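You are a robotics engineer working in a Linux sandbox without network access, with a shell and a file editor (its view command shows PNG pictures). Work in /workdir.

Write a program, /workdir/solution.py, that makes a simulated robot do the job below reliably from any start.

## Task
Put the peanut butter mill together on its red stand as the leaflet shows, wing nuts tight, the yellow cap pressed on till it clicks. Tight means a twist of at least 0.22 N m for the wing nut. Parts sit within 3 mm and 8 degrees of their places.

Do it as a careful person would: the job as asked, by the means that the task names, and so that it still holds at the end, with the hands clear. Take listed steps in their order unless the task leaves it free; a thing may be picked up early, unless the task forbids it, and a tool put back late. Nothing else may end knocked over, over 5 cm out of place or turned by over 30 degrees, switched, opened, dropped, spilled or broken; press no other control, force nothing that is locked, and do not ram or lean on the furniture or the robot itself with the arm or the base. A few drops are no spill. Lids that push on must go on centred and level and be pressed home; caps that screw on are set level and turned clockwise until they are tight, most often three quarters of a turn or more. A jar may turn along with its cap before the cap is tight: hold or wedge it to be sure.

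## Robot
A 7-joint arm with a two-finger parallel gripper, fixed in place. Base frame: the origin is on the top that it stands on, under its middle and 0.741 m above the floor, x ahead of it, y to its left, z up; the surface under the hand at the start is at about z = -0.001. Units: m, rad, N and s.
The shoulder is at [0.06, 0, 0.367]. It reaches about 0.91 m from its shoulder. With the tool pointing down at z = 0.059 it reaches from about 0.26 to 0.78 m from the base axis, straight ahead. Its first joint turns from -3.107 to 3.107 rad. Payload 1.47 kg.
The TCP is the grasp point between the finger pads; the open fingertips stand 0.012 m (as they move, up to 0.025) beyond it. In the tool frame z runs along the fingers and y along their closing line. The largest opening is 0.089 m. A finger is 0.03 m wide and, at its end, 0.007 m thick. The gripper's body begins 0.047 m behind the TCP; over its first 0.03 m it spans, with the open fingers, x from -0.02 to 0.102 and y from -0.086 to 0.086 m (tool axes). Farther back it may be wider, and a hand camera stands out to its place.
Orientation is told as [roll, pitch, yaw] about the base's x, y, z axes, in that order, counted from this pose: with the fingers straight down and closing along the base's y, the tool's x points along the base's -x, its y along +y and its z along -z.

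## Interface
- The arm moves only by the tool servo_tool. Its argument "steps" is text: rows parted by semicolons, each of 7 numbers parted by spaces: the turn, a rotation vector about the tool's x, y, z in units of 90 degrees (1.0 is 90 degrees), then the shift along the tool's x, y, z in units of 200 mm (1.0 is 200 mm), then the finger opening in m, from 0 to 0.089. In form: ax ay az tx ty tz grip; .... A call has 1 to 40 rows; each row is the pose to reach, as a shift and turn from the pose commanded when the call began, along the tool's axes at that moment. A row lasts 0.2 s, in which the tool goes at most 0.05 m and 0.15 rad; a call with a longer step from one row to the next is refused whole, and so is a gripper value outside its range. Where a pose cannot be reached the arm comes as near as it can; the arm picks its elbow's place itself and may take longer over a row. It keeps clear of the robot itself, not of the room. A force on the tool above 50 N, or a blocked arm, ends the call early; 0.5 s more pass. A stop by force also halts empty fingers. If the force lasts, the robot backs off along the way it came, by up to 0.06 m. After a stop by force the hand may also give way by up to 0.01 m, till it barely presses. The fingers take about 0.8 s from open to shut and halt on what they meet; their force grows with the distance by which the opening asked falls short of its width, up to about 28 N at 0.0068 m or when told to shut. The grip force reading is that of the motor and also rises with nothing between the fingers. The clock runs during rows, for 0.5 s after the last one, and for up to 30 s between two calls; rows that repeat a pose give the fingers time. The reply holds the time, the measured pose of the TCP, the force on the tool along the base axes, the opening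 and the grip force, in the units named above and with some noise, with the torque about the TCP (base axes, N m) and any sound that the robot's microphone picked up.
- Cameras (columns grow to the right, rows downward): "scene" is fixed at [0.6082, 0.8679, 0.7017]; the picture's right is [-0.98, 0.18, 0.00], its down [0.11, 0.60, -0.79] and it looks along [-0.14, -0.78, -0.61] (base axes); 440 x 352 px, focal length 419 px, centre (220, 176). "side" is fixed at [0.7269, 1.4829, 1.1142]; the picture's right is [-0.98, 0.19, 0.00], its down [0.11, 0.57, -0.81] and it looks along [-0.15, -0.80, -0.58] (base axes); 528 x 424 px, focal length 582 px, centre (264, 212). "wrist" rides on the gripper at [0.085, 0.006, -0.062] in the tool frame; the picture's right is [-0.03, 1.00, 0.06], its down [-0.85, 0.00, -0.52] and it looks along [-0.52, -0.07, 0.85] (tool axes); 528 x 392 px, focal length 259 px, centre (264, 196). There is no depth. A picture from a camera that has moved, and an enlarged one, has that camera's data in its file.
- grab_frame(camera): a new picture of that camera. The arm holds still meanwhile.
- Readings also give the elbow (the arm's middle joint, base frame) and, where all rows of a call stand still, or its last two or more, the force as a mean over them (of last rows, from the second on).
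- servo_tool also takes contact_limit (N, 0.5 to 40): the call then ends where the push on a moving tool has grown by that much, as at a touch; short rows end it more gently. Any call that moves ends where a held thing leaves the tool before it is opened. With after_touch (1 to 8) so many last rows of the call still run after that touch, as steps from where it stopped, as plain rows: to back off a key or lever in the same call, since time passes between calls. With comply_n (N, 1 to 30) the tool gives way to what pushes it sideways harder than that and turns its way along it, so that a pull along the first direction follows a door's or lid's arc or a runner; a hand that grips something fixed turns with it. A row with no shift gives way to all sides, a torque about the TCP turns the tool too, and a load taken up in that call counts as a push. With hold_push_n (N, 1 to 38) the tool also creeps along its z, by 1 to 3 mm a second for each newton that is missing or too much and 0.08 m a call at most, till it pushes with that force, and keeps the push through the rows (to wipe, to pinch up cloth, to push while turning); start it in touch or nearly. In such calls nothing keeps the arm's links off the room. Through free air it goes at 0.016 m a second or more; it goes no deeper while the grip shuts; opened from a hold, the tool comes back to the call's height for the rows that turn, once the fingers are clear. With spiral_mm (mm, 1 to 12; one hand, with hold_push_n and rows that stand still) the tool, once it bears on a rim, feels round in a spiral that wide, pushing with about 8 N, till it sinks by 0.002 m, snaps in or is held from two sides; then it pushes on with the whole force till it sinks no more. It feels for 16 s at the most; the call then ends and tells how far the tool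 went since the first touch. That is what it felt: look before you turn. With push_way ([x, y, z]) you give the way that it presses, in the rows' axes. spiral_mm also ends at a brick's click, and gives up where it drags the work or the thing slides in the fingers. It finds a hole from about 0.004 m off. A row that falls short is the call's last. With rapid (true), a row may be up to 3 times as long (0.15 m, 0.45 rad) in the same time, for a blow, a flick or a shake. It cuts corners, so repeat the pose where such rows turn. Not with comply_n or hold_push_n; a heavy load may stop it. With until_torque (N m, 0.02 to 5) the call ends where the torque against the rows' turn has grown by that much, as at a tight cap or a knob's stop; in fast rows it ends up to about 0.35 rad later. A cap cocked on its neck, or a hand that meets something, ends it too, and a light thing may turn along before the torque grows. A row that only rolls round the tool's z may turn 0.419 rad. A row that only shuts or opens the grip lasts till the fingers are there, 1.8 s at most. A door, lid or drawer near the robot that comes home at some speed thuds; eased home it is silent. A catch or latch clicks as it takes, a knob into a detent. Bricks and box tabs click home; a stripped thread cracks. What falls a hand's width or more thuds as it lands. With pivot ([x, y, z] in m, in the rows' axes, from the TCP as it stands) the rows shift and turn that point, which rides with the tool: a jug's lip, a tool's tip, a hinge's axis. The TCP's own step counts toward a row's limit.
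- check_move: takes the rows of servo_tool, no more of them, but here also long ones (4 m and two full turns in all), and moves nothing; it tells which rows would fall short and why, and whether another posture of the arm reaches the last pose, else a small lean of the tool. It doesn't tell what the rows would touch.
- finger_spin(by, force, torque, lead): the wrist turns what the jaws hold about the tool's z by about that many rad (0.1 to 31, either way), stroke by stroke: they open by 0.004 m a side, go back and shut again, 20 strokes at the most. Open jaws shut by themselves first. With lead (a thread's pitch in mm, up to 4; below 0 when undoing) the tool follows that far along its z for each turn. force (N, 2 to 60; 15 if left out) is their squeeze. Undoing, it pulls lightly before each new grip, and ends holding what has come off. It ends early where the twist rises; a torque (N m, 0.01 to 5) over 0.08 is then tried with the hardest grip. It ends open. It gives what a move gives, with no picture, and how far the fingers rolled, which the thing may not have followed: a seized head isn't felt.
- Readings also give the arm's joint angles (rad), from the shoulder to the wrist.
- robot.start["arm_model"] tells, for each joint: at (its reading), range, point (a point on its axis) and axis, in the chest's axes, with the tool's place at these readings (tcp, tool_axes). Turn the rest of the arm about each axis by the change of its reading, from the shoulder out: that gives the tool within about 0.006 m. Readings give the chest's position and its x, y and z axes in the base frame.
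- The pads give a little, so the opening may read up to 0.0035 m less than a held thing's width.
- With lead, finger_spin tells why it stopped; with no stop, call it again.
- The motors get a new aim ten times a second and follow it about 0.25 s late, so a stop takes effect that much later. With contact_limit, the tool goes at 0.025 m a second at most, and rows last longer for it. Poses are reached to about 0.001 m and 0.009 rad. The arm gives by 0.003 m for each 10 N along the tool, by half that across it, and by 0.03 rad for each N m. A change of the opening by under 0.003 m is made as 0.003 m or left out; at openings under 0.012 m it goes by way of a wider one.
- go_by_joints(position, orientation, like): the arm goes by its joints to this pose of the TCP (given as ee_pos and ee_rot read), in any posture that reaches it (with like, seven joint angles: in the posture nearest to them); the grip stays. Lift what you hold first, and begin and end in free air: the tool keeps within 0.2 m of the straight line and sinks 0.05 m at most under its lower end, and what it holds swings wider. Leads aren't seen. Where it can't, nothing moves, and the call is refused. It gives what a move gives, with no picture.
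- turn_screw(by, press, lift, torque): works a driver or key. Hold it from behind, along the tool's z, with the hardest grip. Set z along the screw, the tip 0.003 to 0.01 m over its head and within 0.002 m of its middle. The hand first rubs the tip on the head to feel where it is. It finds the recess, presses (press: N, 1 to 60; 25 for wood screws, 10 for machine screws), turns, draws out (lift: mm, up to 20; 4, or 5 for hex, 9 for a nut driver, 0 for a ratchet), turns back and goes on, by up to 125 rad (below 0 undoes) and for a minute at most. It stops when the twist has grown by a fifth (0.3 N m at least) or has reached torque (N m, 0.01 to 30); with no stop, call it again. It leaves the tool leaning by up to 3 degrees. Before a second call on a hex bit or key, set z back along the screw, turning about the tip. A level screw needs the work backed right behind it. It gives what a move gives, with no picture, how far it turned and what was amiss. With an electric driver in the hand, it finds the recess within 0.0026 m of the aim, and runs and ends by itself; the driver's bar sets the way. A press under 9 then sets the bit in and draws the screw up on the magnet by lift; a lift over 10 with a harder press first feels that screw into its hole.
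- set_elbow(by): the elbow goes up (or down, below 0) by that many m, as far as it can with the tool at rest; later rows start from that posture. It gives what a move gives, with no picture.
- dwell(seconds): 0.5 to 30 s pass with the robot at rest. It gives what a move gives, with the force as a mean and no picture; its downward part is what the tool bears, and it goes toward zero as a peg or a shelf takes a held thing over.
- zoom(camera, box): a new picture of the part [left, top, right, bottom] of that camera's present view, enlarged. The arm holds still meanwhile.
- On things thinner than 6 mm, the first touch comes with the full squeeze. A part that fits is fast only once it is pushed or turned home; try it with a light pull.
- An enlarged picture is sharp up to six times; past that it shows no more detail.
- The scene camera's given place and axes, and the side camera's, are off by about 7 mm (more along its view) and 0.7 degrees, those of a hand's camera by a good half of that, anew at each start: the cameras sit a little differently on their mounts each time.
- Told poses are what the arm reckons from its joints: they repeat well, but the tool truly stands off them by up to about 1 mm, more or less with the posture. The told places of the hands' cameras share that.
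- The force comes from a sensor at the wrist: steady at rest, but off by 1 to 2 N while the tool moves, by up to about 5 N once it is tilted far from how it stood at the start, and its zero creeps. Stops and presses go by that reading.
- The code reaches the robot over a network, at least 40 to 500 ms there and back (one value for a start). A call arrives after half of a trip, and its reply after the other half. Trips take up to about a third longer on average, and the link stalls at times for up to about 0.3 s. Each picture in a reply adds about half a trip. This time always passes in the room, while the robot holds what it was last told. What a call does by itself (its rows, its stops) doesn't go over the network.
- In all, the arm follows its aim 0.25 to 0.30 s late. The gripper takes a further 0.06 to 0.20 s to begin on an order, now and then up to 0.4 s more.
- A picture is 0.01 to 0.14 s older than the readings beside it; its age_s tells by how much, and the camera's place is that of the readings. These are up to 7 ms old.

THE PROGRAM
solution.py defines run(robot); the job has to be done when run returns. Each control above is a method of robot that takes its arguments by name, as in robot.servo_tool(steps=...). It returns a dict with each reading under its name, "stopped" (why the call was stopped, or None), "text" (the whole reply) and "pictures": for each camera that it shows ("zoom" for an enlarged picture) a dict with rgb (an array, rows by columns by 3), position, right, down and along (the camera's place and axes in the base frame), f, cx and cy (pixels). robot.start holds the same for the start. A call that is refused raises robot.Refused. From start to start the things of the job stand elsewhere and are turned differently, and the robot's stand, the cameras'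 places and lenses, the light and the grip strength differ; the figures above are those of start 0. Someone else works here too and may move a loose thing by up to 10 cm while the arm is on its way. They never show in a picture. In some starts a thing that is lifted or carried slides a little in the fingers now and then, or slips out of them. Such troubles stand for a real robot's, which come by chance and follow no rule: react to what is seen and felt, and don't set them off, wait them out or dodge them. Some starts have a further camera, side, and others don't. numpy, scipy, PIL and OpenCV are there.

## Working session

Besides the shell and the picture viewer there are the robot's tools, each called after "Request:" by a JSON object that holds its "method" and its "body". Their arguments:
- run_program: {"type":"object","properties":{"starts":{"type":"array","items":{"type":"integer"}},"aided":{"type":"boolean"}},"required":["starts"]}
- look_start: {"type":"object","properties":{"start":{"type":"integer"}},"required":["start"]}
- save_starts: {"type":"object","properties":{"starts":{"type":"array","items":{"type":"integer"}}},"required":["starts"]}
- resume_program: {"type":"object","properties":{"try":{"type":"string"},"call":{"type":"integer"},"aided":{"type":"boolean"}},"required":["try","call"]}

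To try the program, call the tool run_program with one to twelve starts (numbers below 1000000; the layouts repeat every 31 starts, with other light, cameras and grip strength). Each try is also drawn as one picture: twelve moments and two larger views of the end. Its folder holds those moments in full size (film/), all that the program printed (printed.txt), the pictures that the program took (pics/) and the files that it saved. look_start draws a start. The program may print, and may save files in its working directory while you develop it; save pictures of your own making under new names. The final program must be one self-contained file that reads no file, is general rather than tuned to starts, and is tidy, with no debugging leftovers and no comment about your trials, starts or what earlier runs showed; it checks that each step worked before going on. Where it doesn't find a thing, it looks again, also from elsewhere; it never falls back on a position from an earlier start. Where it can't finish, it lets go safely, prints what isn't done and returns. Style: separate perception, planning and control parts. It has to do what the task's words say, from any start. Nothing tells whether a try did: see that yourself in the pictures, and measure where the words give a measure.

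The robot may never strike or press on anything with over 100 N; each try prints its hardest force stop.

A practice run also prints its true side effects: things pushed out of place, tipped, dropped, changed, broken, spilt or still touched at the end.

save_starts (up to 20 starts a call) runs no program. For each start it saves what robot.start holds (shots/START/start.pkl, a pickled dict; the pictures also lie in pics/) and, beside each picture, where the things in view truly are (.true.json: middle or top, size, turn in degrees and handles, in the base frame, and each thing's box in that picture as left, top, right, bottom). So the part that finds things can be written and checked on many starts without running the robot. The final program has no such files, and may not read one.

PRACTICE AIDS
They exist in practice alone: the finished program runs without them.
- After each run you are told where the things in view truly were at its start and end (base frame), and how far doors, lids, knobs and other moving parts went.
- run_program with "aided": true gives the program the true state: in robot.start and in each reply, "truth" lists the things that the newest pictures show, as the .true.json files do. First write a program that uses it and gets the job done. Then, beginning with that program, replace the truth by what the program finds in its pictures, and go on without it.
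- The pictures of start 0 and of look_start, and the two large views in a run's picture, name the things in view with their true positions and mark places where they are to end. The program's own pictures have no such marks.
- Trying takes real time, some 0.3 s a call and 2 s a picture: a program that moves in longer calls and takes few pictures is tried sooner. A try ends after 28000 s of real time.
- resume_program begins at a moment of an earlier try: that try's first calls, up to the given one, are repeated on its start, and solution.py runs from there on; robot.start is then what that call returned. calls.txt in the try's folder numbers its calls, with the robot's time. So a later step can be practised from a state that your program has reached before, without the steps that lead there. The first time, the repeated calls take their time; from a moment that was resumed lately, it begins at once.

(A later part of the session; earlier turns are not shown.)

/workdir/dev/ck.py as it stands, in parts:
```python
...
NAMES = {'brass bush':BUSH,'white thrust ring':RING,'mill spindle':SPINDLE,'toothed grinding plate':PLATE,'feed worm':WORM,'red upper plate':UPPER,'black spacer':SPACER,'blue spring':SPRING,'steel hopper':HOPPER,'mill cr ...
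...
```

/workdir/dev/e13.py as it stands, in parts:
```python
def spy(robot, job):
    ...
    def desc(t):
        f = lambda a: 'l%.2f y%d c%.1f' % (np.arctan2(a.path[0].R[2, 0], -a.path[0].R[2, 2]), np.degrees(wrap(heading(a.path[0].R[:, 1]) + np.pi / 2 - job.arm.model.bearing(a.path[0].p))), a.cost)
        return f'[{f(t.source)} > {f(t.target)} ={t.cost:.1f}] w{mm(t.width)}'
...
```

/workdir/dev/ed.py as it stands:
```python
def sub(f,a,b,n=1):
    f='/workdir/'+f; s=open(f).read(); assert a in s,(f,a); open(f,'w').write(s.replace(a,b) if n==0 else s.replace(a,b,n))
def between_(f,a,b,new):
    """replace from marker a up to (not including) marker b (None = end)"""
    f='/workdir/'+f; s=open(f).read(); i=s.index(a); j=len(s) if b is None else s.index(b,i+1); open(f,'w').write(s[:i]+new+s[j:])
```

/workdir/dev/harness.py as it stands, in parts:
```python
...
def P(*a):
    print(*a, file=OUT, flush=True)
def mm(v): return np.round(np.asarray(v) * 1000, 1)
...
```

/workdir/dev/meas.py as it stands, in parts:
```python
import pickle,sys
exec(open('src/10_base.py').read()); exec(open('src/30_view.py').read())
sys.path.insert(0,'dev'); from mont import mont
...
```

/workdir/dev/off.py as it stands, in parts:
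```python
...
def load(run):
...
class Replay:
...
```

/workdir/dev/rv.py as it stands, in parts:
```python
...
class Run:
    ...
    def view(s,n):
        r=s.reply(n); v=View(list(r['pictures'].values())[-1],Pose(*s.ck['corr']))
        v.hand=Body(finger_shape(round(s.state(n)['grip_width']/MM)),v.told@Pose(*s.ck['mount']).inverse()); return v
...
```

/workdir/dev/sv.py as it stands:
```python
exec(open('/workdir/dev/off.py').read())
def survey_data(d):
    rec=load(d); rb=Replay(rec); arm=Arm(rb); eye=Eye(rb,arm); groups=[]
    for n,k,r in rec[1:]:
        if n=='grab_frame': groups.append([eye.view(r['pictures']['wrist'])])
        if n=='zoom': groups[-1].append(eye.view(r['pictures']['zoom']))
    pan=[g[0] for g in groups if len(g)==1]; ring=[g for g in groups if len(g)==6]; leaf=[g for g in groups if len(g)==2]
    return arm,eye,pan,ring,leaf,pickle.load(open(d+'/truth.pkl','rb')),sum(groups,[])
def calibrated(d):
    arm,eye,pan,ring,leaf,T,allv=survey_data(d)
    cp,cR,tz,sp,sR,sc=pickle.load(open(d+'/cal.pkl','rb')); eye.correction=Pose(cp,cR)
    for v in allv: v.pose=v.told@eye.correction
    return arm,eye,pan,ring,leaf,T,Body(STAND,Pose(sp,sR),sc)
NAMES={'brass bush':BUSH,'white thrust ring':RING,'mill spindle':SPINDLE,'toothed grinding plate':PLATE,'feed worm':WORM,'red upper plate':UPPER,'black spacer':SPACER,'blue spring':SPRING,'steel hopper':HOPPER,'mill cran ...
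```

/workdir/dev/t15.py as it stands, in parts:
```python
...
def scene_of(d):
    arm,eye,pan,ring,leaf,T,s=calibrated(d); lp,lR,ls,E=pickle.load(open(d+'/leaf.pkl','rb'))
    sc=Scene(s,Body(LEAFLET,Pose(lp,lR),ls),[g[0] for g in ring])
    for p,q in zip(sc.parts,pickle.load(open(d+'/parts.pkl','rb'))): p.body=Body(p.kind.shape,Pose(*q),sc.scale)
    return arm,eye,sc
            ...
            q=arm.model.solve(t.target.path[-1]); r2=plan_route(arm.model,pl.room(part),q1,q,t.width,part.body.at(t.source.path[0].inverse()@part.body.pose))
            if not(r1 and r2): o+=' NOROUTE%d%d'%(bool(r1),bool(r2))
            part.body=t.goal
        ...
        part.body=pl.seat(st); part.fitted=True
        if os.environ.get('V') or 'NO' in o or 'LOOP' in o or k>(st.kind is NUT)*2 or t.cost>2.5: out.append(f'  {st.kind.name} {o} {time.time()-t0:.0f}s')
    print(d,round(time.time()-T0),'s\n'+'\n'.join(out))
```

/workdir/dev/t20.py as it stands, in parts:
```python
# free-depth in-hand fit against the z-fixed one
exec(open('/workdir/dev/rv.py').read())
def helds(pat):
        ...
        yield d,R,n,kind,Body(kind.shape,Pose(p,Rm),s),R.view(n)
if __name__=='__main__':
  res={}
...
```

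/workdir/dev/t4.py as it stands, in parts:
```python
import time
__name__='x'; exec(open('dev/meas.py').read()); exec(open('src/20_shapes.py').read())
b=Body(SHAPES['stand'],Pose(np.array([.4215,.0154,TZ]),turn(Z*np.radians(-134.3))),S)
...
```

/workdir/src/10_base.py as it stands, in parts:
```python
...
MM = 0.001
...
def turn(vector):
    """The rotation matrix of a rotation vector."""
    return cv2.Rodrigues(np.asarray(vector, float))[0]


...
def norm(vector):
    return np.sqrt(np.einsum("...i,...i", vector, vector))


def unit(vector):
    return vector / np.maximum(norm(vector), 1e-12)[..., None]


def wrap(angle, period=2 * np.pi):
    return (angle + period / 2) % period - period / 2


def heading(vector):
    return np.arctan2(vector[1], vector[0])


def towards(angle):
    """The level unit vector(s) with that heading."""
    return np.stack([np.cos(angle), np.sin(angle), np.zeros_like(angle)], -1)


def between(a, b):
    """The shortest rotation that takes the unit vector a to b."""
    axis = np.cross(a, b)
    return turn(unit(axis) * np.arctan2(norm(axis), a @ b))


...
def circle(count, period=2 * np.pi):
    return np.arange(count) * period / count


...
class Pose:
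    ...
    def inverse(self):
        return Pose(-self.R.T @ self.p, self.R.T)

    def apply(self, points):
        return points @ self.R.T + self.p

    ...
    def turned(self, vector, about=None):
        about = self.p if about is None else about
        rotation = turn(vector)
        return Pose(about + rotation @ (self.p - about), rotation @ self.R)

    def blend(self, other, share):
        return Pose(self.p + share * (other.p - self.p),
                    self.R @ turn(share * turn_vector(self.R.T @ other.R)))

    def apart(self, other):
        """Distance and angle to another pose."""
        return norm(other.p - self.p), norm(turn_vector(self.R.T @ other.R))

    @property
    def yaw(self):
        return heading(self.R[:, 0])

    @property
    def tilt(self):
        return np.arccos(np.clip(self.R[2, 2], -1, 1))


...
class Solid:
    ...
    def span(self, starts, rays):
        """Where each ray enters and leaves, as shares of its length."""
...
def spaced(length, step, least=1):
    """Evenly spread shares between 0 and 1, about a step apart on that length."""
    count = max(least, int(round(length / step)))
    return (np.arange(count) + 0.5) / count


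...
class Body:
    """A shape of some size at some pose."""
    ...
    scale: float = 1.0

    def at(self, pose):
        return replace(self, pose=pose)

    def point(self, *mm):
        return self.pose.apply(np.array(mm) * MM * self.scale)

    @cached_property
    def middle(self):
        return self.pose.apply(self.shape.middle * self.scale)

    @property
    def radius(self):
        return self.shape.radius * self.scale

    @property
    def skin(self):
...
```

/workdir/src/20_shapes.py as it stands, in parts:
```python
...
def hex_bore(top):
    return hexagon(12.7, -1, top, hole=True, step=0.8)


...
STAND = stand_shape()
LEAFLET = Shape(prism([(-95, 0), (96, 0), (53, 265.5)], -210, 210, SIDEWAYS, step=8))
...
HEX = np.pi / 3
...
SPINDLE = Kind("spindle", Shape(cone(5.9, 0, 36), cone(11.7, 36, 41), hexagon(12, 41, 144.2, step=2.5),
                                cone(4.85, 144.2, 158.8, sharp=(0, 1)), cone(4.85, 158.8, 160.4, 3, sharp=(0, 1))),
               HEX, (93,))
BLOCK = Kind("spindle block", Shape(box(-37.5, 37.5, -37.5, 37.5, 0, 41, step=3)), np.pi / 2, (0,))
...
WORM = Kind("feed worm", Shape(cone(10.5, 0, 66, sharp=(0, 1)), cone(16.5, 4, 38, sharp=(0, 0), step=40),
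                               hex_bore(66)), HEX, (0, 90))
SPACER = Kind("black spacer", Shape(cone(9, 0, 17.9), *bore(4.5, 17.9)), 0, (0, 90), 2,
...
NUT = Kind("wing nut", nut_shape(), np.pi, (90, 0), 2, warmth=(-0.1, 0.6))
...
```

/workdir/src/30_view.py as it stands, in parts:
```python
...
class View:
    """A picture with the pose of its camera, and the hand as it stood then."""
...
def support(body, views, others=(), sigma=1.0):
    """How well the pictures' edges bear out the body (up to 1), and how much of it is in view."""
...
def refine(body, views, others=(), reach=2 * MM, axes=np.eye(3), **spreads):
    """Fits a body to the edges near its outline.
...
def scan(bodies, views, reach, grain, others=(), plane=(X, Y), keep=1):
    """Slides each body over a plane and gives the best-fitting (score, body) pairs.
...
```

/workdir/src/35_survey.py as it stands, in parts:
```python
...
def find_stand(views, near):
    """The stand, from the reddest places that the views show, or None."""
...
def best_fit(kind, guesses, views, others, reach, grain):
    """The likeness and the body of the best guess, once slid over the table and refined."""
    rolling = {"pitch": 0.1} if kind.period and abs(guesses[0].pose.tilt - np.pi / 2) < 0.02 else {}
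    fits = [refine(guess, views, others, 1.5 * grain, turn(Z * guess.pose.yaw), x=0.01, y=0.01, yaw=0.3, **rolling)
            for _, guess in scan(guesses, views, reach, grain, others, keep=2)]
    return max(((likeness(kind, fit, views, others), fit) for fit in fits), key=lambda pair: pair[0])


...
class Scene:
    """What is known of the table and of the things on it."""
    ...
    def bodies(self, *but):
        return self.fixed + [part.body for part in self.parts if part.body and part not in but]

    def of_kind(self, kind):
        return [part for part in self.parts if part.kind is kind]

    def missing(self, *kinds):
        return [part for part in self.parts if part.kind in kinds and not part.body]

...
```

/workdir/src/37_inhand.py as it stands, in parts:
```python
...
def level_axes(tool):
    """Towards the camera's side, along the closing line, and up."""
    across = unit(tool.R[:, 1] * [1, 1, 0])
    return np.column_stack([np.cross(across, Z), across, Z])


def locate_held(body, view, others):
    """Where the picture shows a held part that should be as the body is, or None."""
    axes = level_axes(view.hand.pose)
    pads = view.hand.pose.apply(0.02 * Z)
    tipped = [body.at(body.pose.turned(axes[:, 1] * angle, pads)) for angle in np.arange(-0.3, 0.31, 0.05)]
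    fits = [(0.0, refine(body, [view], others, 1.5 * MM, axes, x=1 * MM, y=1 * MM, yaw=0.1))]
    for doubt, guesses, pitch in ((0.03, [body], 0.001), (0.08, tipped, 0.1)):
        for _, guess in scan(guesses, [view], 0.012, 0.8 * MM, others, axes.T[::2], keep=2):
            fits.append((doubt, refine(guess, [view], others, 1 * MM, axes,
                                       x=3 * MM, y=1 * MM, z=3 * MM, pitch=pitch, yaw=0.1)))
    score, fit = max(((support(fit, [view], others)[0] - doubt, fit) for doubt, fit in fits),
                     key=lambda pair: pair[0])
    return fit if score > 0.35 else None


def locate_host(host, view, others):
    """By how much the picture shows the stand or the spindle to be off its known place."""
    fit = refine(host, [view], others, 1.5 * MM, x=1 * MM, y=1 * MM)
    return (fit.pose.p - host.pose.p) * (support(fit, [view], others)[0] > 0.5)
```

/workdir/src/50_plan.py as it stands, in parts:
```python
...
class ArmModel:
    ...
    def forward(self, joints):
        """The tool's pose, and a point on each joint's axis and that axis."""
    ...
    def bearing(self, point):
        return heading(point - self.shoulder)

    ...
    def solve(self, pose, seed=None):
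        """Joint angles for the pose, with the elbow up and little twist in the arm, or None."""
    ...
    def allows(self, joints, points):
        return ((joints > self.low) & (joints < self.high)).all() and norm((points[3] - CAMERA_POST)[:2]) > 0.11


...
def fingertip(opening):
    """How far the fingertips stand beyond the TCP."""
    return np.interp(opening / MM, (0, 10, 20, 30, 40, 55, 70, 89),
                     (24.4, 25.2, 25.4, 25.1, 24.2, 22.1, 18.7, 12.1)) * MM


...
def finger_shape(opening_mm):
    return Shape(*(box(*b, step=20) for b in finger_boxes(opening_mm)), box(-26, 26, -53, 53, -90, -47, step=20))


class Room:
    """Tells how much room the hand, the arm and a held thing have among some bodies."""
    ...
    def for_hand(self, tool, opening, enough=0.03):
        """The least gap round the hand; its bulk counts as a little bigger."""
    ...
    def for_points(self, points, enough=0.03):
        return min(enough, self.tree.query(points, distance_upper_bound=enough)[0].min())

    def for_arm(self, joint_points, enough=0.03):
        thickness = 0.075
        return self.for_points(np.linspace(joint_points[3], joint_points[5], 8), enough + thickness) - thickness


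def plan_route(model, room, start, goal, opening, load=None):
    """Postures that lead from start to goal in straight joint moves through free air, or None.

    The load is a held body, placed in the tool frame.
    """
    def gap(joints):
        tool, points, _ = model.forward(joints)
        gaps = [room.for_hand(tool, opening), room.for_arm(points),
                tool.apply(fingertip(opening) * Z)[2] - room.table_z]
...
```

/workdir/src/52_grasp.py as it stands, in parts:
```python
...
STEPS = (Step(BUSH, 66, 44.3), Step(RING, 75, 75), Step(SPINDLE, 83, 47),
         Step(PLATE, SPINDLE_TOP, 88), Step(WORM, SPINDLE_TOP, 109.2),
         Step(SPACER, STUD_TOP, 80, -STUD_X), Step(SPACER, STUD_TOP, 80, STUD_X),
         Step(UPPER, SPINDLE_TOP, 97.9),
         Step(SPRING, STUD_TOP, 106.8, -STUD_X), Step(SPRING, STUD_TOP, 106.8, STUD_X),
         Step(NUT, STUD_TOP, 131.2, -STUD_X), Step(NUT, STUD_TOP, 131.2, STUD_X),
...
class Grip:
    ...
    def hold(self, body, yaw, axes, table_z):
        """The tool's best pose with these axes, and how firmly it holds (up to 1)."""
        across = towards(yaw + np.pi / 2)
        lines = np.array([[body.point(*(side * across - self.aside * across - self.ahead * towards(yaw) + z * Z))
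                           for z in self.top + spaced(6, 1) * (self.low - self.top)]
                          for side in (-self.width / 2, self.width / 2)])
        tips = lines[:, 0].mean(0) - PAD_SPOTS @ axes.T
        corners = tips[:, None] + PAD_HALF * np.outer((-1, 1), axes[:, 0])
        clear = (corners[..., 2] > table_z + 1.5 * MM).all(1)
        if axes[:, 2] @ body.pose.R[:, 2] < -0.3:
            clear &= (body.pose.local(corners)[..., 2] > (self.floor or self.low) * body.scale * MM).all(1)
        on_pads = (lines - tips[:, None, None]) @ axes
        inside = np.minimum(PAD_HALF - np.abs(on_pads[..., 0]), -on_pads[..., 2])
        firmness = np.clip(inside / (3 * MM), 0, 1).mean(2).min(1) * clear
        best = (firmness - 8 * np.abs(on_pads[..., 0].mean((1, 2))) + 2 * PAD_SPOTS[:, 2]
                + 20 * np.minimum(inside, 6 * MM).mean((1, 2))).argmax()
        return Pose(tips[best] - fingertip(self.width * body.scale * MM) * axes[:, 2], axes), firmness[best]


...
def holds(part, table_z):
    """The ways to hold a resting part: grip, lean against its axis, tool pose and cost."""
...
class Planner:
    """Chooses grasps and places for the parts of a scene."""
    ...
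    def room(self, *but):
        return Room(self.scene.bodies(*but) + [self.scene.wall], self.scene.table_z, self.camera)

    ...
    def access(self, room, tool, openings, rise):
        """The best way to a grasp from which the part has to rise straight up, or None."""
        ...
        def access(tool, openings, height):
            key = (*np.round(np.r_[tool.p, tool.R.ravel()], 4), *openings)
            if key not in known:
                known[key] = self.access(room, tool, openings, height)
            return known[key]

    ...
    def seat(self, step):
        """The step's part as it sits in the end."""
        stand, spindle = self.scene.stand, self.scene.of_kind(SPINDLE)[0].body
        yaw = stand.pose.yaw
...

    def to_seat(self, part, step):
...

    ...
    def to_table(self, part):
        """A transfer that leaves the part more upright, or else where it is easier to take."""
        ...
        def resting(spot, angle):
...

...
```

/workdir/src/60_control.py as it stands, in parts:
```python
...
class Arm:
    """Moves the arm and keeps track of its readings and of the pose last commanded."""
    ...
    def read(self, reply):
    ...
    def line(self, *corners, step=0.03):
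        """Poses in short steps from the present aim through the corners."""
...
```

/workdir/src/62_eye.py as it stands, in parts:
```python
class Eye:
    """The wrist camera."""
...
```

```bash
cd /workdir && ls shots | tr '\n' ' '; ls shots/0 shots/0/pics; python3 - <<'E'
import pickle
T=pickle.load(open('/workdir/dev/truth.pkl','rb')); print(type(T),len(T)); t=T[0]; print(type(t)); 
for x in (t if isinstance(t,list) else t.items()): print(str(x)[:200])
E
```

```text
0 1 10 11 12 13 14 15 16 17 18 19 2 20 21 22 23 24 25 26 27 28 29 3 30 31 32 33 34 35 36 37 38 39 4 5 6 7 8 9 shots/0:
pics
start.pkl

shots/0/pics:
000_scene.json
000_scene.png
000_scene.true.json
000_side.json
000_side.png
000_side.true.json
000_wrist.json
000_wrist.png
000_wrist.true.json
<class 'dict'> 31
<class 'list'>
{'name': 'brass bush', 'centre': [0.414, 0.214, 0.015], 'size': [0.03, 0.031, 0.03], 'yaw': -131.0, 'tilt': 0, 'foot_top_z': [-0.001, 0.03]}
{'name': 'white thrust ring', 'centre': [0.542, -0.11, 0.003], 'size': [0.03, 0.031, 0.008], 'yaw': -157.0, 'tilt': 0, 'foot_top_z': [-0.001, 0.007], 'box': [314, 144, 334, 163]}
{'name': 'mill spindle', 'centre': [0.582, 0.249, 0.083], 'size': [0.024, 0.024, 0.157], 'yaw': -179.0, 'tilt': 0, 'foot_top_z': [0.004, 0.161]}
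{'name': 'toothed grinding plate', 'centre': [0.684, 0.03, 0.01], 'size': [0.082, 0.082, 0.021], 'yaw': -133.0, 'tilt': 0, 'foot_top_z': [-0.001, 0.02], 'box': [368, 204, 415, 241]}
{'name': 'feed worm', 'centre': [0.719, -0.057, 0.032], 'size': [0.035, 0.035, 0.065], 'yaw': 64.0, 'tilt': 0, 'foot_top_z': [-0.001, 0.064], 'box': [335, 231, 356, 263]}
{'name': 'red upper plate', 'centre': [0.346, -0.1, 0.012], 'size': [0.165, 0.09, 0.025], 'yaw': -142.0, 'tilt': 0, 'foot_top_z': [-0.001, 0.024], 'box': [309, 0, 384, 66]}
{'name': 'black spacer', 'centre': [0.376, 0.066, 0.008], 'size': [0.018, 0.018, 0.018], 'yaw': -21.0, 'tilt': 0, 'foot_top_z': [-0.001, 0.017], 'box': [465, 22, 490, 39]}
{'name': 'blue spring', 'centre': [0.209, 0.132, 0.007], 'size': [0.016, 0.016, 0.016], 'yaw': -70.0, 'tilt': 0, 'foot_top_z': [-0.001, 0.015]}
{'name': 'black spacer', 'centre': [0.293, 0.222, 0.008], 'size': [0.018, 0.018, 0.018], 'yaw': 24.0, 'tilt': 0, 'foot_top_z': [-0.001, 0.017]}
{'name': 'blue spring', 'centre': [0.248, -0.05, 0.007], 'size': [0.016, 0.016, 0.016], 'yaw': -171.0, 'tilt': 0, 'foot_top_z': [-0.001, 0.015]}
{'name': 'steel hopper', 'centre': [0.842, 0.166, 0.028], 'size': [0.098, 0.098, 0.058], 'yaw': -73.0, 'tilt': 0, 'foot_top_z': [-0.001, 0.057], 'box': [428, 274, 480, 317]}
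{'name': 'mill crank', 'centre': [0.448, -0.192, 0.029], 'size': [0.126, 0.025, 0.059], 'yaw': -68.0, 'tilt': 0, 'foot_top_z': [-0.001, 0.058], 'box': [229, 70, 315, 125]}
{'name': 'wing nut', 'centre': [0.526, 0.332, 0.008], 'size': [0.037, 0.017, 0.022], 'yaw': -48.0, 'tilt': 90, 'foot_top_z': [-0.001, 0.016]}
{'name': 'wing nut', 'centre': [0.152, -0.044, 0.008], 'size': [0.037, 0.017, 0.022], 'yaw': -130.0, 'tilt': 90, 'foot_top_z': [-0.001, 0.016]}
{'name': 'yellow end cap', 'centre': [0.501, 0.406, 0.007], 'size': [0.023, 0.023, 0.016], 'yaw': -36.0, 'tilt': 0, 'foot_top_z': [-0.001, 0.015]}
{'name': 'leaflet', 'centre': [0.673, -0.272, 0.13], 'size': [0.414, 0.19, 0.262], 'yaw': -141.0, 'tilt': 0, 'foot_top_z': [-0.001, 0.261], 'box': [0, 99, 334, 392]}
```

```bash
cd /workdir && cat > dev/t21.py <<'E'
# stand poses of all layouts from the scene picture -> dev/stands.pkl
exec(open('/workdir/dev/sv.py').read())
T=pickle.load(open('dev/truth.pkl','rb')); out={}
for k in range(31):
    st=pickle.load(open(f'shots/{k}/start.pkl','rb')); vs=[View(p) for n,p in st['pictures'].items() if n=='scene']
    for v in vs: v.hand=Body(finger_shape(80),Pose(np.array([0,0,-5.])))
    L=[t for t in T[k] if t['name']=='leaflet']; P=np.array([t['centre'] for t in T[k] if t['name']!='leaflet'])
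    yaw=np.radians(L[0]['yaw']); guess=np.array(L[0]['centre'])*[1,1,0]-.37*towards(yaw+np.pi/2)
    gs=[Body(STAND,Pose(guess+dx*towards(yaw),turn(Z*(yaw+a))),.96) for a in (-.1,0,.1) for dx in (-.12,0,.12)]
    fits=[refine(b,vs,reach=8*MM,x=.02,y=.02,yaw=.1) for _,b in scan(gs,vs,.1,5*MM,keep=5)]
    s=max(fits,key=lambda b:support(b,vs)[0]); out[k]=(s.pose.p,s.pose.yaw)
    ref=''
    if os.path.exists(f'runs/010_start{k}/cal.pkl'):
        c=pickle.load(open(f'runs/010_start{k}/cal.pkl','rb')); ref=mm(c[3]-s.pose.p); out[k]=(c[3],heading(c[4][:,0]))
    print(k,len(T[k]),'%.2f'%support(s,vs)[0],mm(s.pose.p)[:2],round(np.degrees(s.pose.yaw)),ref,end=' | ')
pickle.dump(out,open('dev/stands.pkl','wb'))
E
OMP_NUM_THREADS=1 python3 dev/t21.py
```

```text
0 16 0.74 [491.2  40.7] -140 [-1.4 -3.8 -0.8] | 1 17 0.77 [386.6 123. ] -141  | 2 17 0.73 [ 323.5 -324.4] 177  | Traceback (most recent call last):
  File "/workdir/dev/t21.py", line 8, in <module>
    yaw=np.radians(L[0]['yaw']); guess=np.array(L[0]['centre'])*[1,1,0]-.37*towards(yaw+np.pi/2)
                   ~^^^
IndexError: list index out of range
```

```bash
cd /workdir && python3 - <<'E'
exec(open('/workdir/dev/ed.py').read())
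between_('dev/t21.py',"    yaw=np.radians(L[0]['yaw'])","    ref=''",'''    s=find_stand(vs,P.mean(0))
    if not s: print(k,'none'); continue
    out[k]=(s.pose.p,s.pose.yaw)
''')
E
OMP_NUM_THREADS=1 python3 dev/t21.py
```

```text
0 16 0.74 [489.9  34.8] -141 [-0.1  2.   4.3] | 1 17 0.77 [383.8 118.7] -142  | 2 17 0.74 [ 318.  -325.5] 177  | 3 15 0.73 [416.2  36.9] -135 [ 3.7 11.2  3.7] | 4 15 0.76 [504.5 209.6] -141 [ -5.4 -24.6   2.6] | 5 16 0.72 [414.2  65.5] -133  | 6 16 0.78 [461.7   2.5] -138  | 7 15 0.72 [ 363.8 -245. ] 178 [10.4 21.   0.8] | 8 16 0.78 [426.1  82.4] -130  | 9 16 0.74 [419.1  16.2] -135 [ 2.4 -0.8 -1.1] | 10 15 0.74 [446.1 119.5] -130  | 11 16 0.77 [488.4  73.1] -132 [-13.   -6.5   0.5] | 12 16 0.77 [402.9 -39.6] -138 [0.2 9.7 2.4] | 13 16 0.77 [518.4 280.4] 2  | 14 16 0.68 [439.9 184.6] -133  | 15 15 0.70 [494.6  41.1] -135  | 16 16 0.76 [427.3 102.3] -130  | 17 16 0.71 [450.3 138.7] -129  | 18 16 0.73 [429.7  87.1] -141  | 19 16 0.75 [532.3 -63.8] 1 [-0.1 12.5  1.4] | 20 16 0.76 [ 416.6 -199.9] -179  | 21 16 0.74 [530.1  48.7] -135  | 22 14 0.78 [543.1 139.6] -137 [-12.   -1.2   0.8] | 23 16 0.74 [314.4 324.1] -90 [ -7.9 -13.4   0. ] | 24 16 0.72 [452.9  75.8] -133  | 25 16 0.74 [ 485.  -212.8] 3 [ 6.2 14.5 -2.2] | 26 15 0.74 [485.9 184.9] -134  | 27 16 0.69 [490.6  49.9] -141  | 28 16 0.73 [401.3 112.8] -130 [ 5.1 15.5  3.4] | 29 15 0.74 [468.3 109.4] -134  | 30 16 0.72 [425.1  19.4] -140  | 
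```

```bash
cd /workdir && python3 - <<'E'
exec(open('/workdir/dev/ed.py').read())
F='src/50_plan.py'
between_(F,'def plan_route(',None,'''def even_legs(model, a, b, tipping, depth=4):
    """Postures from a on to b between which the tool does not dip, nor tip by more than that; or None."""
    first, last = model.forward(a)[0], model.forward(b)[0]

    def evened(share):
        tool = model.forward(a + share * (b - a))[0]
        up = unit(first.R[2] + share * (last.R[2] - first.R[2]))
        height = max(tool.p[2], first.p[2] + share * (last.p[2] - first.p[2]))
        pose = Pose(np.r_[tool.p[:2], height], between(tool.R @ up, Z) @ tool.R)
        return pose, max(np.divide(tool.apart(pose), (0.04, tipping)))

    if max(evened(share)[1] for share in (0.25, 0.5, 0.75)) < 1:
        return [b]
    halfway = model.solve(evened(0.5)[0], (a + b) / 2) if depth else None
    before = halfway is not None and even_legs(model, a, halfway, tipping, depth - 1)
    after = before and even_legs(model, halfway, b, tipping, depth - 1)
    return before + after if after else None


def plan_route(model, room, start, goal, opening, load=None):
    """Postures that lead from start to goal in straight joint moves through free air, or None.

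    The load is a held body, placed in the tool frame; it is kept as steady as the way allows.
    """
    def gap(joints):
        tool, points, _ = model.forward(joints)
        gaps = [room.for_hand(tool, opening), room.for_arm(points),
                tool.apply(fingertip(opening) * Z)[2] - room.table_z]
        if load is not None:
            skin = tool.apply(load.skin[::5])
            gaps += [room.for_points(skin), skin[:, 2].min() - room.table_z]
        return min(gaps)

    def detours(joints):
        tool = model.forward(joints)[0]
        inner = model.shoulder + 0.42 * towards(model.bearing(tool.p))
        places = (tool.p + 0.1 * Z, np.r_[(tool.p + inner)[:2] / 2, 0.3], np.r_[inner[:2], 0.47])
        options = (model.solve(Pose(place, tool.R), joints) for place in places)
        return [option for option in options if option is not None]

    def length(a, b):
        return np.abs(b - a) @ [0.6, 0.6, 0.4, 0.5, 0.25, 0.3, 0.15]

    @lru_cache(maxsize=None)
    def free_legs(a, b, tipping):
        legs = even_legs(model, nodes[a], nodes[b], tipping) or []
        postures = [p + share * (q - p) for p, q in zip([nodes[a], *legs], legs)
                    for share in spaced(length(p, q), 0.035, 2)]
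        for k in np.argsort(np.arange(len(postures)) % 4):
            need = min(0.025, 0.7 * gaps[a] + 0.002 * k, 0.7 * gaps[b] + 0.002 * (len(postures) - 1 - k))
            if gap(postures[k]) < need:
                return []
        return legs

    nodes = [start, goal]
    nodes += [node for node in detours(start) + detours(goal) if gap(node) > 0.015]
    gaps = [gap(node) for node in nodes]
    ways = [(0, *via, 1) for n in range(5) for via in itertools.permutations(range(2, len(nodes)), n)]
    ways.sort(key=lambda way: sum(0.3 + norm(nodes[a] - nodes[b]) for a, b in zip(way, way[1:])))
    for tipping, way in itertools.product((0.12, 0.3, 3) if load else (3,), ways):
        if all(free_legs(a, b, tipping) for a, b in zip(way, way[1:])):
            return [joints for a, b in zip(way, way[1:]) for joints in free_legs(a, b, tipping)]
    return None


''')
sub('src/52_grasp.py','''        tips = lines[:, 0].mean(0)''','''        lines[..., 2] = np.maximum(lines[..., 2], table_z + 3.5 * MM)
        tips = lines[:, 0].mean(0)''')
sub('src/20_shapes.py','hex_bore(66)), HEX, (0, 90))','hex_bore(66)), HEX, (0, 93))')
sub('src/35_survey.py','np.pi / 2) < 0.02 else {}','np.pi / 2) < 0.1 else {}')
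sub('src/10_base.py','''    @property
    def skin(self):''','''    @cached_property
    def skin(self):''')
between_('src/37_inhand.py','def locate_held','def locate_host','''def locate_held(body, view, others):
    """Where the picture shows a held part that should be as the body is, or None.

    The part may have stayed as it was, slid between the pads, or swung about the closing line.
    """
    axes, pads = level_axes(view.hand.pose), view.hand.pose.apply(0.02 * Z)

    def settle(guess, pitch):
        for _ in range(3):
            guess = refine(guess, [view], others, 1 * MM, axes, x=5 * MM, y=1 * MM, z=5 * MM, pitch=pitch, yaw=0.1)
        return support(guess, [view], others)[0], guess

    def best_of(angles, pitch):
        guesses = [body.at(body.pose.turned(axes[:, 1] * angle, pads)) for angle in angles]
        guesses = [guess for _, guess in scan(guesses, [view], 0.012, 0.8 * MM, others, axes.T[::2], keep=2)]
        return max((settle(guess, pitch) for guess in (fit, *guesses)), key=lambda pair: pair[0])

    fit = refine(body, [view], others, 1.5 * MM, axes, x=1 * MM, y=1 * MM, yaw=0.1)
    score = support(fit, [view], others)[0]
    slid_score, slid = best_of([0], 0.001)
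    if slid_score > score + 0.03 or slid_score > score and abs(slid.middle[2] - fit.middle[2]) > 2 * MM:
        score, fit = slid_score, slid
    swung_score, swung = best_of(np.linspace(-0.3, 0.3, 13) if score > 0.5 else np.linspace(-0.9, 0.9, 31), 0.1)
    if swung_score > score + 0.06:
        score, fit = swung_score, swung
    return fit if score > 0.4 else None


''')
E
cat > dev/t22.py <<'E'
# offline planner test on scenes made from the truth:  t22.py layouts...
exec(open('/workdir/dev/rv.py').read())
T=pickle.load(open('dev/truth.pkl','rb')); S=pickle.load(open('dev/stands.pkl','rb'))
def scene_of(k):
    st=pickle.load(open(f'shots/{k}/start.pkl','rb')); rb=Replay([(0,0,st)]); arm=Arm(rb); eye=Eye(rb,arm); tt=list(T[k])
    sc_=[t for t in tt if t['name']=='mill spindle'][0]['size'][2]/.1604; z=np.median([t['foot_top_z'][0] for t in tt])
    stand=Body(STAND,Pose(np.r_[S[k][0][:2],z],turn(Z*S[k][1])),sc_); L=[t for t in tt if t['name']=='leaflet']
    leaf=Body(LEAFLET,Pose(np.r_[L[0]['centre'][:2],z],turn(Z*np.radians(L[0]['yaw']))) if L else stand.pose@Pose(.37*Y))
    global find_table_edge
    find_table_edge=lambda *a: leaf.pose.apply(np.array([(-.9,-.8,0),(.9,-.8,0),(.9,.11,0),(-.9,.11,0)]))
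    d=f'runs/010_start{k}'
    if os.path.exists(d): lp,lR,ls,E=pickle.load(open(d+'/leaf.pkl','rb')); leaf=Body(LEAFLET,Pose(np.r_[lp[:2],z],lR),ls)
    sc=Scene(stand,leaf,None)
    for t in tt:
        kind=NAMES.get(t['name'])
        if kind:
            b=kind.resting(np.r_[t['centre'][:2],z+(.005*sc_ if kind is SPINDLE else 0)],turn(Z*np.radians(t['yaw']))@turn(X*np.radians(90*(kind is NUT))),sc_); sc.missing(kind)[0].body=b
    for p in sc.missing(BLOCK): p.body=BLOCK.resting(np.r_[sc.of_kind(SPINDLE)[0].body.middle[:2],z],np.eye(3),sc_)
    return arm,eye,sc
def desc(pl,t):
    f=lambda a:'l%.2f y%d c%.1f'%(np.arctan2(a.path[0].R[2,0],-a.path[0].R[2,2]),np.degrees(wrap(heading(a.path[0].R[:,1])+np.pi/2-pl.model.bearing(a.path[0].p))),a.cost)
    return f'[w{t.width*1e3:.0f} {f(t.source)} > {f(t.target)} ={t.cost:.1f}]'
def tipof(m,q,r):
    qs=[a+s*(b-a) for a,b in zip([q,*r],r) for s in np.linspace(0,1,9)]; u=np.array([m.forward(x)[0].R[2] for x in qs]); line=unit(np.linspace(u[0],u[-1],40))
    return np.arccos(np.clip((u@line.T).max(1),-1,1)).max()
def simulate(arm,eye,sc,name):
    pl=Planner(arm.model,sc,eye.mount); out=[]; q=arm.model.home; T0=time.time(); nl=0; ns=0
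    for st in STEPS:
        parts=[p for p in sc.of_kind(st.kind) if not p.fitted]; part=parts[0]; o=''; t0=time.time(); t=None; k=0
        if part.body and (not os.environ.get('K') or os.environ['K'] in st.kind.name):
          o='r%.2f '%arm.model.span(part.body.middle)
          for k in range(4):
            t=pl.to_seat(part,st); fin=bool(t)
            t=t or pl.to_table(part)
            if not t: o+=' NONE'; break
            o+=desc(pl,t); ns+=not fin
            q1=arm.model.solve(t.source.path[-1]); r1=plan_route(arm.model,pl.room(),q,q1,t.source.opening)
            q=arm.model.solve(t.target.path[-1]); r2=plan_route(arm.model,pl.room(part),q1,q,t.width,part.body.at(t.source.path[0].inverse()@part.body.pose))
            if not(r1 and r2): o+=' NOROUTE%d%d'%(bool(r1),bool(r2))
            elif tipof(arm.model,q1,r2)>.2: o+=' NOTSTEADY%.2f'%tipof(arm.model,q1,r2)
            nl+=len(r1 or [])+len(r2 or []); part.body=t.goal
            if fin: break
          else: o+=' LOOP'
        part.body=pl.seat(st); part.fitted=True
        if t and os.environ.get('V') or 'NO' in o or 'LOOP' in o or k>1 or t and t.cost>2.5: out.append(f'  {st.kind.name} {o} {time.time()-t0:.0f}s')
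    print(name,round(time.time()-T0),'s legs',nl,'stagings',ns,''.join('\n'+o for o in out),flush=True)
if __name__=='__main__':
    for k in sys.argv[1:]: simulate(*scene_of(int(k)),k)
E
export OMP_NUM_THREADS=1; seq 0 30 | timeout 570 xargs -P2 -n1 python3 dev/t22.py > /tmp/t22.log 2>&1; cat /tmp/t22.log
```

```text
0 20 s legs 44 stagings 0 
  wing nut r0.10  NONE 1s
1 31 s legs 58 stagings 1 
  blue spring r0.22  NONE 5s
2 18 s legs 56 stagings 0 
3 38 s legs 55 stagings 2 
  upper plate r0.25 [w51 l0.00 y9 c0.4 > l0.00 y7 c0.0 =0.6] NOROUTE10[w51 l0.80 y-7 c0.0 > l0.80 y82 c0.1 =1.1] 9s
  wing nut r0.22  NONE 1s
4 33 s legs 57 stagings 2 
  crank r0.13  NONE 5s
6 32 s legs 57 stagings 1 
  yellow cap r0.24 [w23 l0.00 y-50 c0.4 > l0.00 y-3 c0.0 =0.8] NOROUTE00 2s
5 36 s legs 57 stagings 2 
  blue spring r0.29  NONE 7s
7 27 s legs 61 stagings 1 
  upper plate r0.25 [w50 l0.00 y-6 c0.4 > l0.00 y3 c0.0 =0.6][w50 l0.80 y-11 c0.0 > l0.80 y-57 c0.1 =1.1] NOTSTEADY0.25 9s
8 31 s legs 70 stagings 2 
10 24 s legs 40 stagings 0 
  black spacer r0.29 [w17 l0.20 y-44 c0.3 > l0.20 y-109 c0.0 =0.5] NOROUTE00 5s
  wing nut r0.31  NONE 1s
9 34 s legs 56 stagings 3 
  blue spring r0.29  NONE 4s
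11 29 s legs 62 stagings 0 
  blue spring r0.10  NONE 6s
12 35 s legs 50 stagings 1 
  wing nut r0.40 [w36 l0.55 y55 c0.3 > l-1.02 y-14 c0.0 =1.3] NOROUTE01 1s
  crank r0.13  NONE 6s
13 19 s legs 56 stagings 0 
14 33 s legs 46 stagings 0 
  wing nut r0.52  NONE 1s
  crank r0.27  NONE 6s
15 25 s legs 63 stagings 0 
  yellow cap r0.35 [w22 l0.20 y117 c0.1 > l0.20 y-5 c0.0 =0.8] NOROUTE00 3s
17 23 s legs 48 stagings 0 
  wing nut r0.77  NONE 1s
  yellow cap r0.27 [w22 l0.00 y-63 c0.3 > l0.00 y1 c0.0 =0.8] NOROUTE00 1s
16 24 s legs 61 stagings 1 
  upper plate r0.26 [w51 l0.00 y5 c0.4 > l0.00 y5 c0.0 =0.6][w51 l0.80 y-9 c0.0 > l0.80 y-70 c0.1 =1.0] NOTSTEADY0.28 7s
19 26 s legs 55 stagings 1 
18 29 s legs 53 stagings 1 
21 26 s legs 52 stagings 0 
  wing nut r0.78  NONE 1s
20 30 s legs 54 stagings 0 
  yellow cap r0.37  NONE 6s
22 20 s legs 55 stagings 0 
23 27 s legs 54 stagings 2 
  yellow cap r0.16 [w22 l-0.40 y-32 c0.3 > l-0.40 y2 c0.0 =1.5] NOROUTE00[w22 l0.00 y2 c0.0 > l0.00 y5 c0.0 =0.4] 5s
24 25 s legs 46 stagings 0 
  wing nut r0.48  NONE 1s
25 24 s legs 60 stagings 1 
26 30 s legs 52 stagings 0 
  black spacer r0.48  NONE 11s
27 24 s legs 52 stagings 1 
  upper plate r0.17 [w48 l-0.40 y0 c0.3 > l-0.40 y3 c0.0 =1.3][w48 l0.67 y-11 c0.0 > l0.67 y-42 c0.2 =1.1] NOTSTEADY0.29 8s
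29 29 s legs 76 stagings 1 
28 39 s legs 63 stagings 3 
30 30 s legs 62 stagings 1 
  brass bush r0.22 [w32 l-0.20 y3 c0.3 > l-0.20 y7 c0.0 =1.3] NOROUTE01 3s
```

```bash
cd /workdir && cat > dev/t23.py <<'E'
# t23.py layout:stepindex ... : why no grasp; top views -> v/a.png
__name__='x'; exec(open('/workdir/dev/t22.py').read())
import collections
def upto(k,i):
    arm,eye,sc=scene_of(k); pl=Planner(arm.model,sc,eye.mount)
    for st in STEPS[:i]:
        part=[p for p in sc.of_kind(st.kind) if not p.fitted][0]; part.body=pl.seat(st); part.fitted=True
    return arm,sc,pl,[p for p in sc.of_kind(STEPS[i].kind) if not p.fitted][0]
def top(sc,c,label,half=.2,n=400):
    im=np.full((n,n,3),255,np.uint8); P=np.vstack([b.skin for b in sc.bodies()]+[sc.wall.skin]); P=P[np.argsort(P[:,2])]
    for p in P[np.abs(P-c)[:,:2].max(1)<half]:
        h=np.clip((p[2]-sc.table_z)/.15,0,1); cv2.circle(im,(int(n/2+(p[0]-c[0])/half*n/2),int(n/2-(p[1]-c[1])/half*n/2)),2,(int(255*(1-h)),120,int(255*h)),-1)
    cv2.circle(im,(n//2,n//2),3,(0,0,0),-1); d=unit(np.array([.06,0])-c[:2]); cv2.arrowedLine(im,(40,n-40),(int(40+30*d[0]),int(n-40-30*d[1])),(0,0,0),2); cv2.putText(im,label,(5,20),0,.6,(0,0,0),2); cv2.rectangle(im,(0,0),(n,n),(0,0,0)); return im
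if 't23' in sys.argv[0]:
  ims=[]
  for a in sys.argv[1:]:
    k,i=map(int,a.split(':')); arm,sc,pl,part=upto(k,i); room=pl.room(part); itself=Room([part.body],-1,pl.camera); why=collections.Counter()
    for grip,lean,tool,cost in holds(part,sc.table_z):
        w=grip.width*MM*sc.scale+7*MM
        why['ik' if arm.model.solve(tool) is None else 'self' if itself.for_hand(tool,w,1*MM)<=.5*MM else 'room' if room.for_hand(tool,w,1*MM)<=.8*MM else 'ok' if pl.access(room,tool,[(w,0)],.01) else 'path']+=1
    print(a,part.kind.name,'r%.2f'%arm.model.span(part.body.middle),dict(why)); ims.append(top(sc,part.body.middle,a+' '+part.kind.name))
  ims+=[ims[0]*0]*(-len(ims)%4); cv2.imwrite('v/a.png',np.vstack([np.hstack(ims[i:i+4]) for i in range(0,len(ims),4)]))
E
python3 dev/t23.py 0:11 1:8 1:9 3:10 3:11 4:13 5:8 5:9 9:8 9:9 10:10 10:11 11:8 11:9 12:13 14:10 14:11 14:13 20:14 24:10 24:11 26:5 26:6
```

```text
0:11 wing nut r0.10 {'ik': 19, 'room': 1}
1:8 blue spring r0.22 {'room': 91, 'ik': 149}
1:9 blue spring r0.25 {'ok': 45, 'ik': 144, 'room': 39, 'path': 12}
3:10 wing nut r0.60 {'room': 8, 'ok': 11, 'ik': 1}
3:11 wing nut r0.22 {'room': 9, 'ik': 11}
4:13 crank r0.13 {'ik': 208, 'room': 39, 'self': 3}
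5:8 blue spring r0.30 {'ok': 26, 'room': 91, 'ik': 116, 'path': 7}
5:9 blue spring r0.29 {'room': 118, 'ik': 116, 'path': 6}
9:8 blue spring r0.29 {'room': 119, 'ik': 119, 'path': 2}
9:9 blue spring r0.23 {'ok': 59, 'ik': 141, 'room': 30, 'path': 10}
10:10 wing nut r0.31 {'room': 9, 'ik': 11}
10:11 wing nut r0.64 {'ok': 9, 'ik': 11}
11:8 blue spring r0.10 {'ik': 208, 'room': 32}
11:9 blue spring r0.49 {'ok': 172, 'ik': 43, 'room': 18, 'path': 7}
12:13 crank r0.13 {'ik': 233, 'room': 17}
14:10 wing nut r0.32 {'ok': 9, 'ik': 10, 'room': 1}
14:11 wing nut r0.52 {'room': 16, 'ik': 4}
14:13 crank r0.27 {'room': 148, 'self': 4, 'ik': 98}
20:14 yellow cap r0.37 {'room': 161, 'ik': 79}
24:10 wing nut r0.37 {'ok': 14, 'room': 6}
24:11 wing nut r0.48 {'room': 18, 'ik': 2}
26:5 black spacer r0.48 {'room': 394, 'ik': 86}
26:6 black spacer r0.30 {'ok': 195, 'room': 36, 'path': 27, 'ik': 222}
```

```bash
cd /workdir && python3 dev/t23.py 0:11 1:8 3:11 4:13 5:9 9:8 10:10 11:8 12:13 14:11 14:13 20:14 24:11 26:5 >/dev/null
```

```text
(no output)
```

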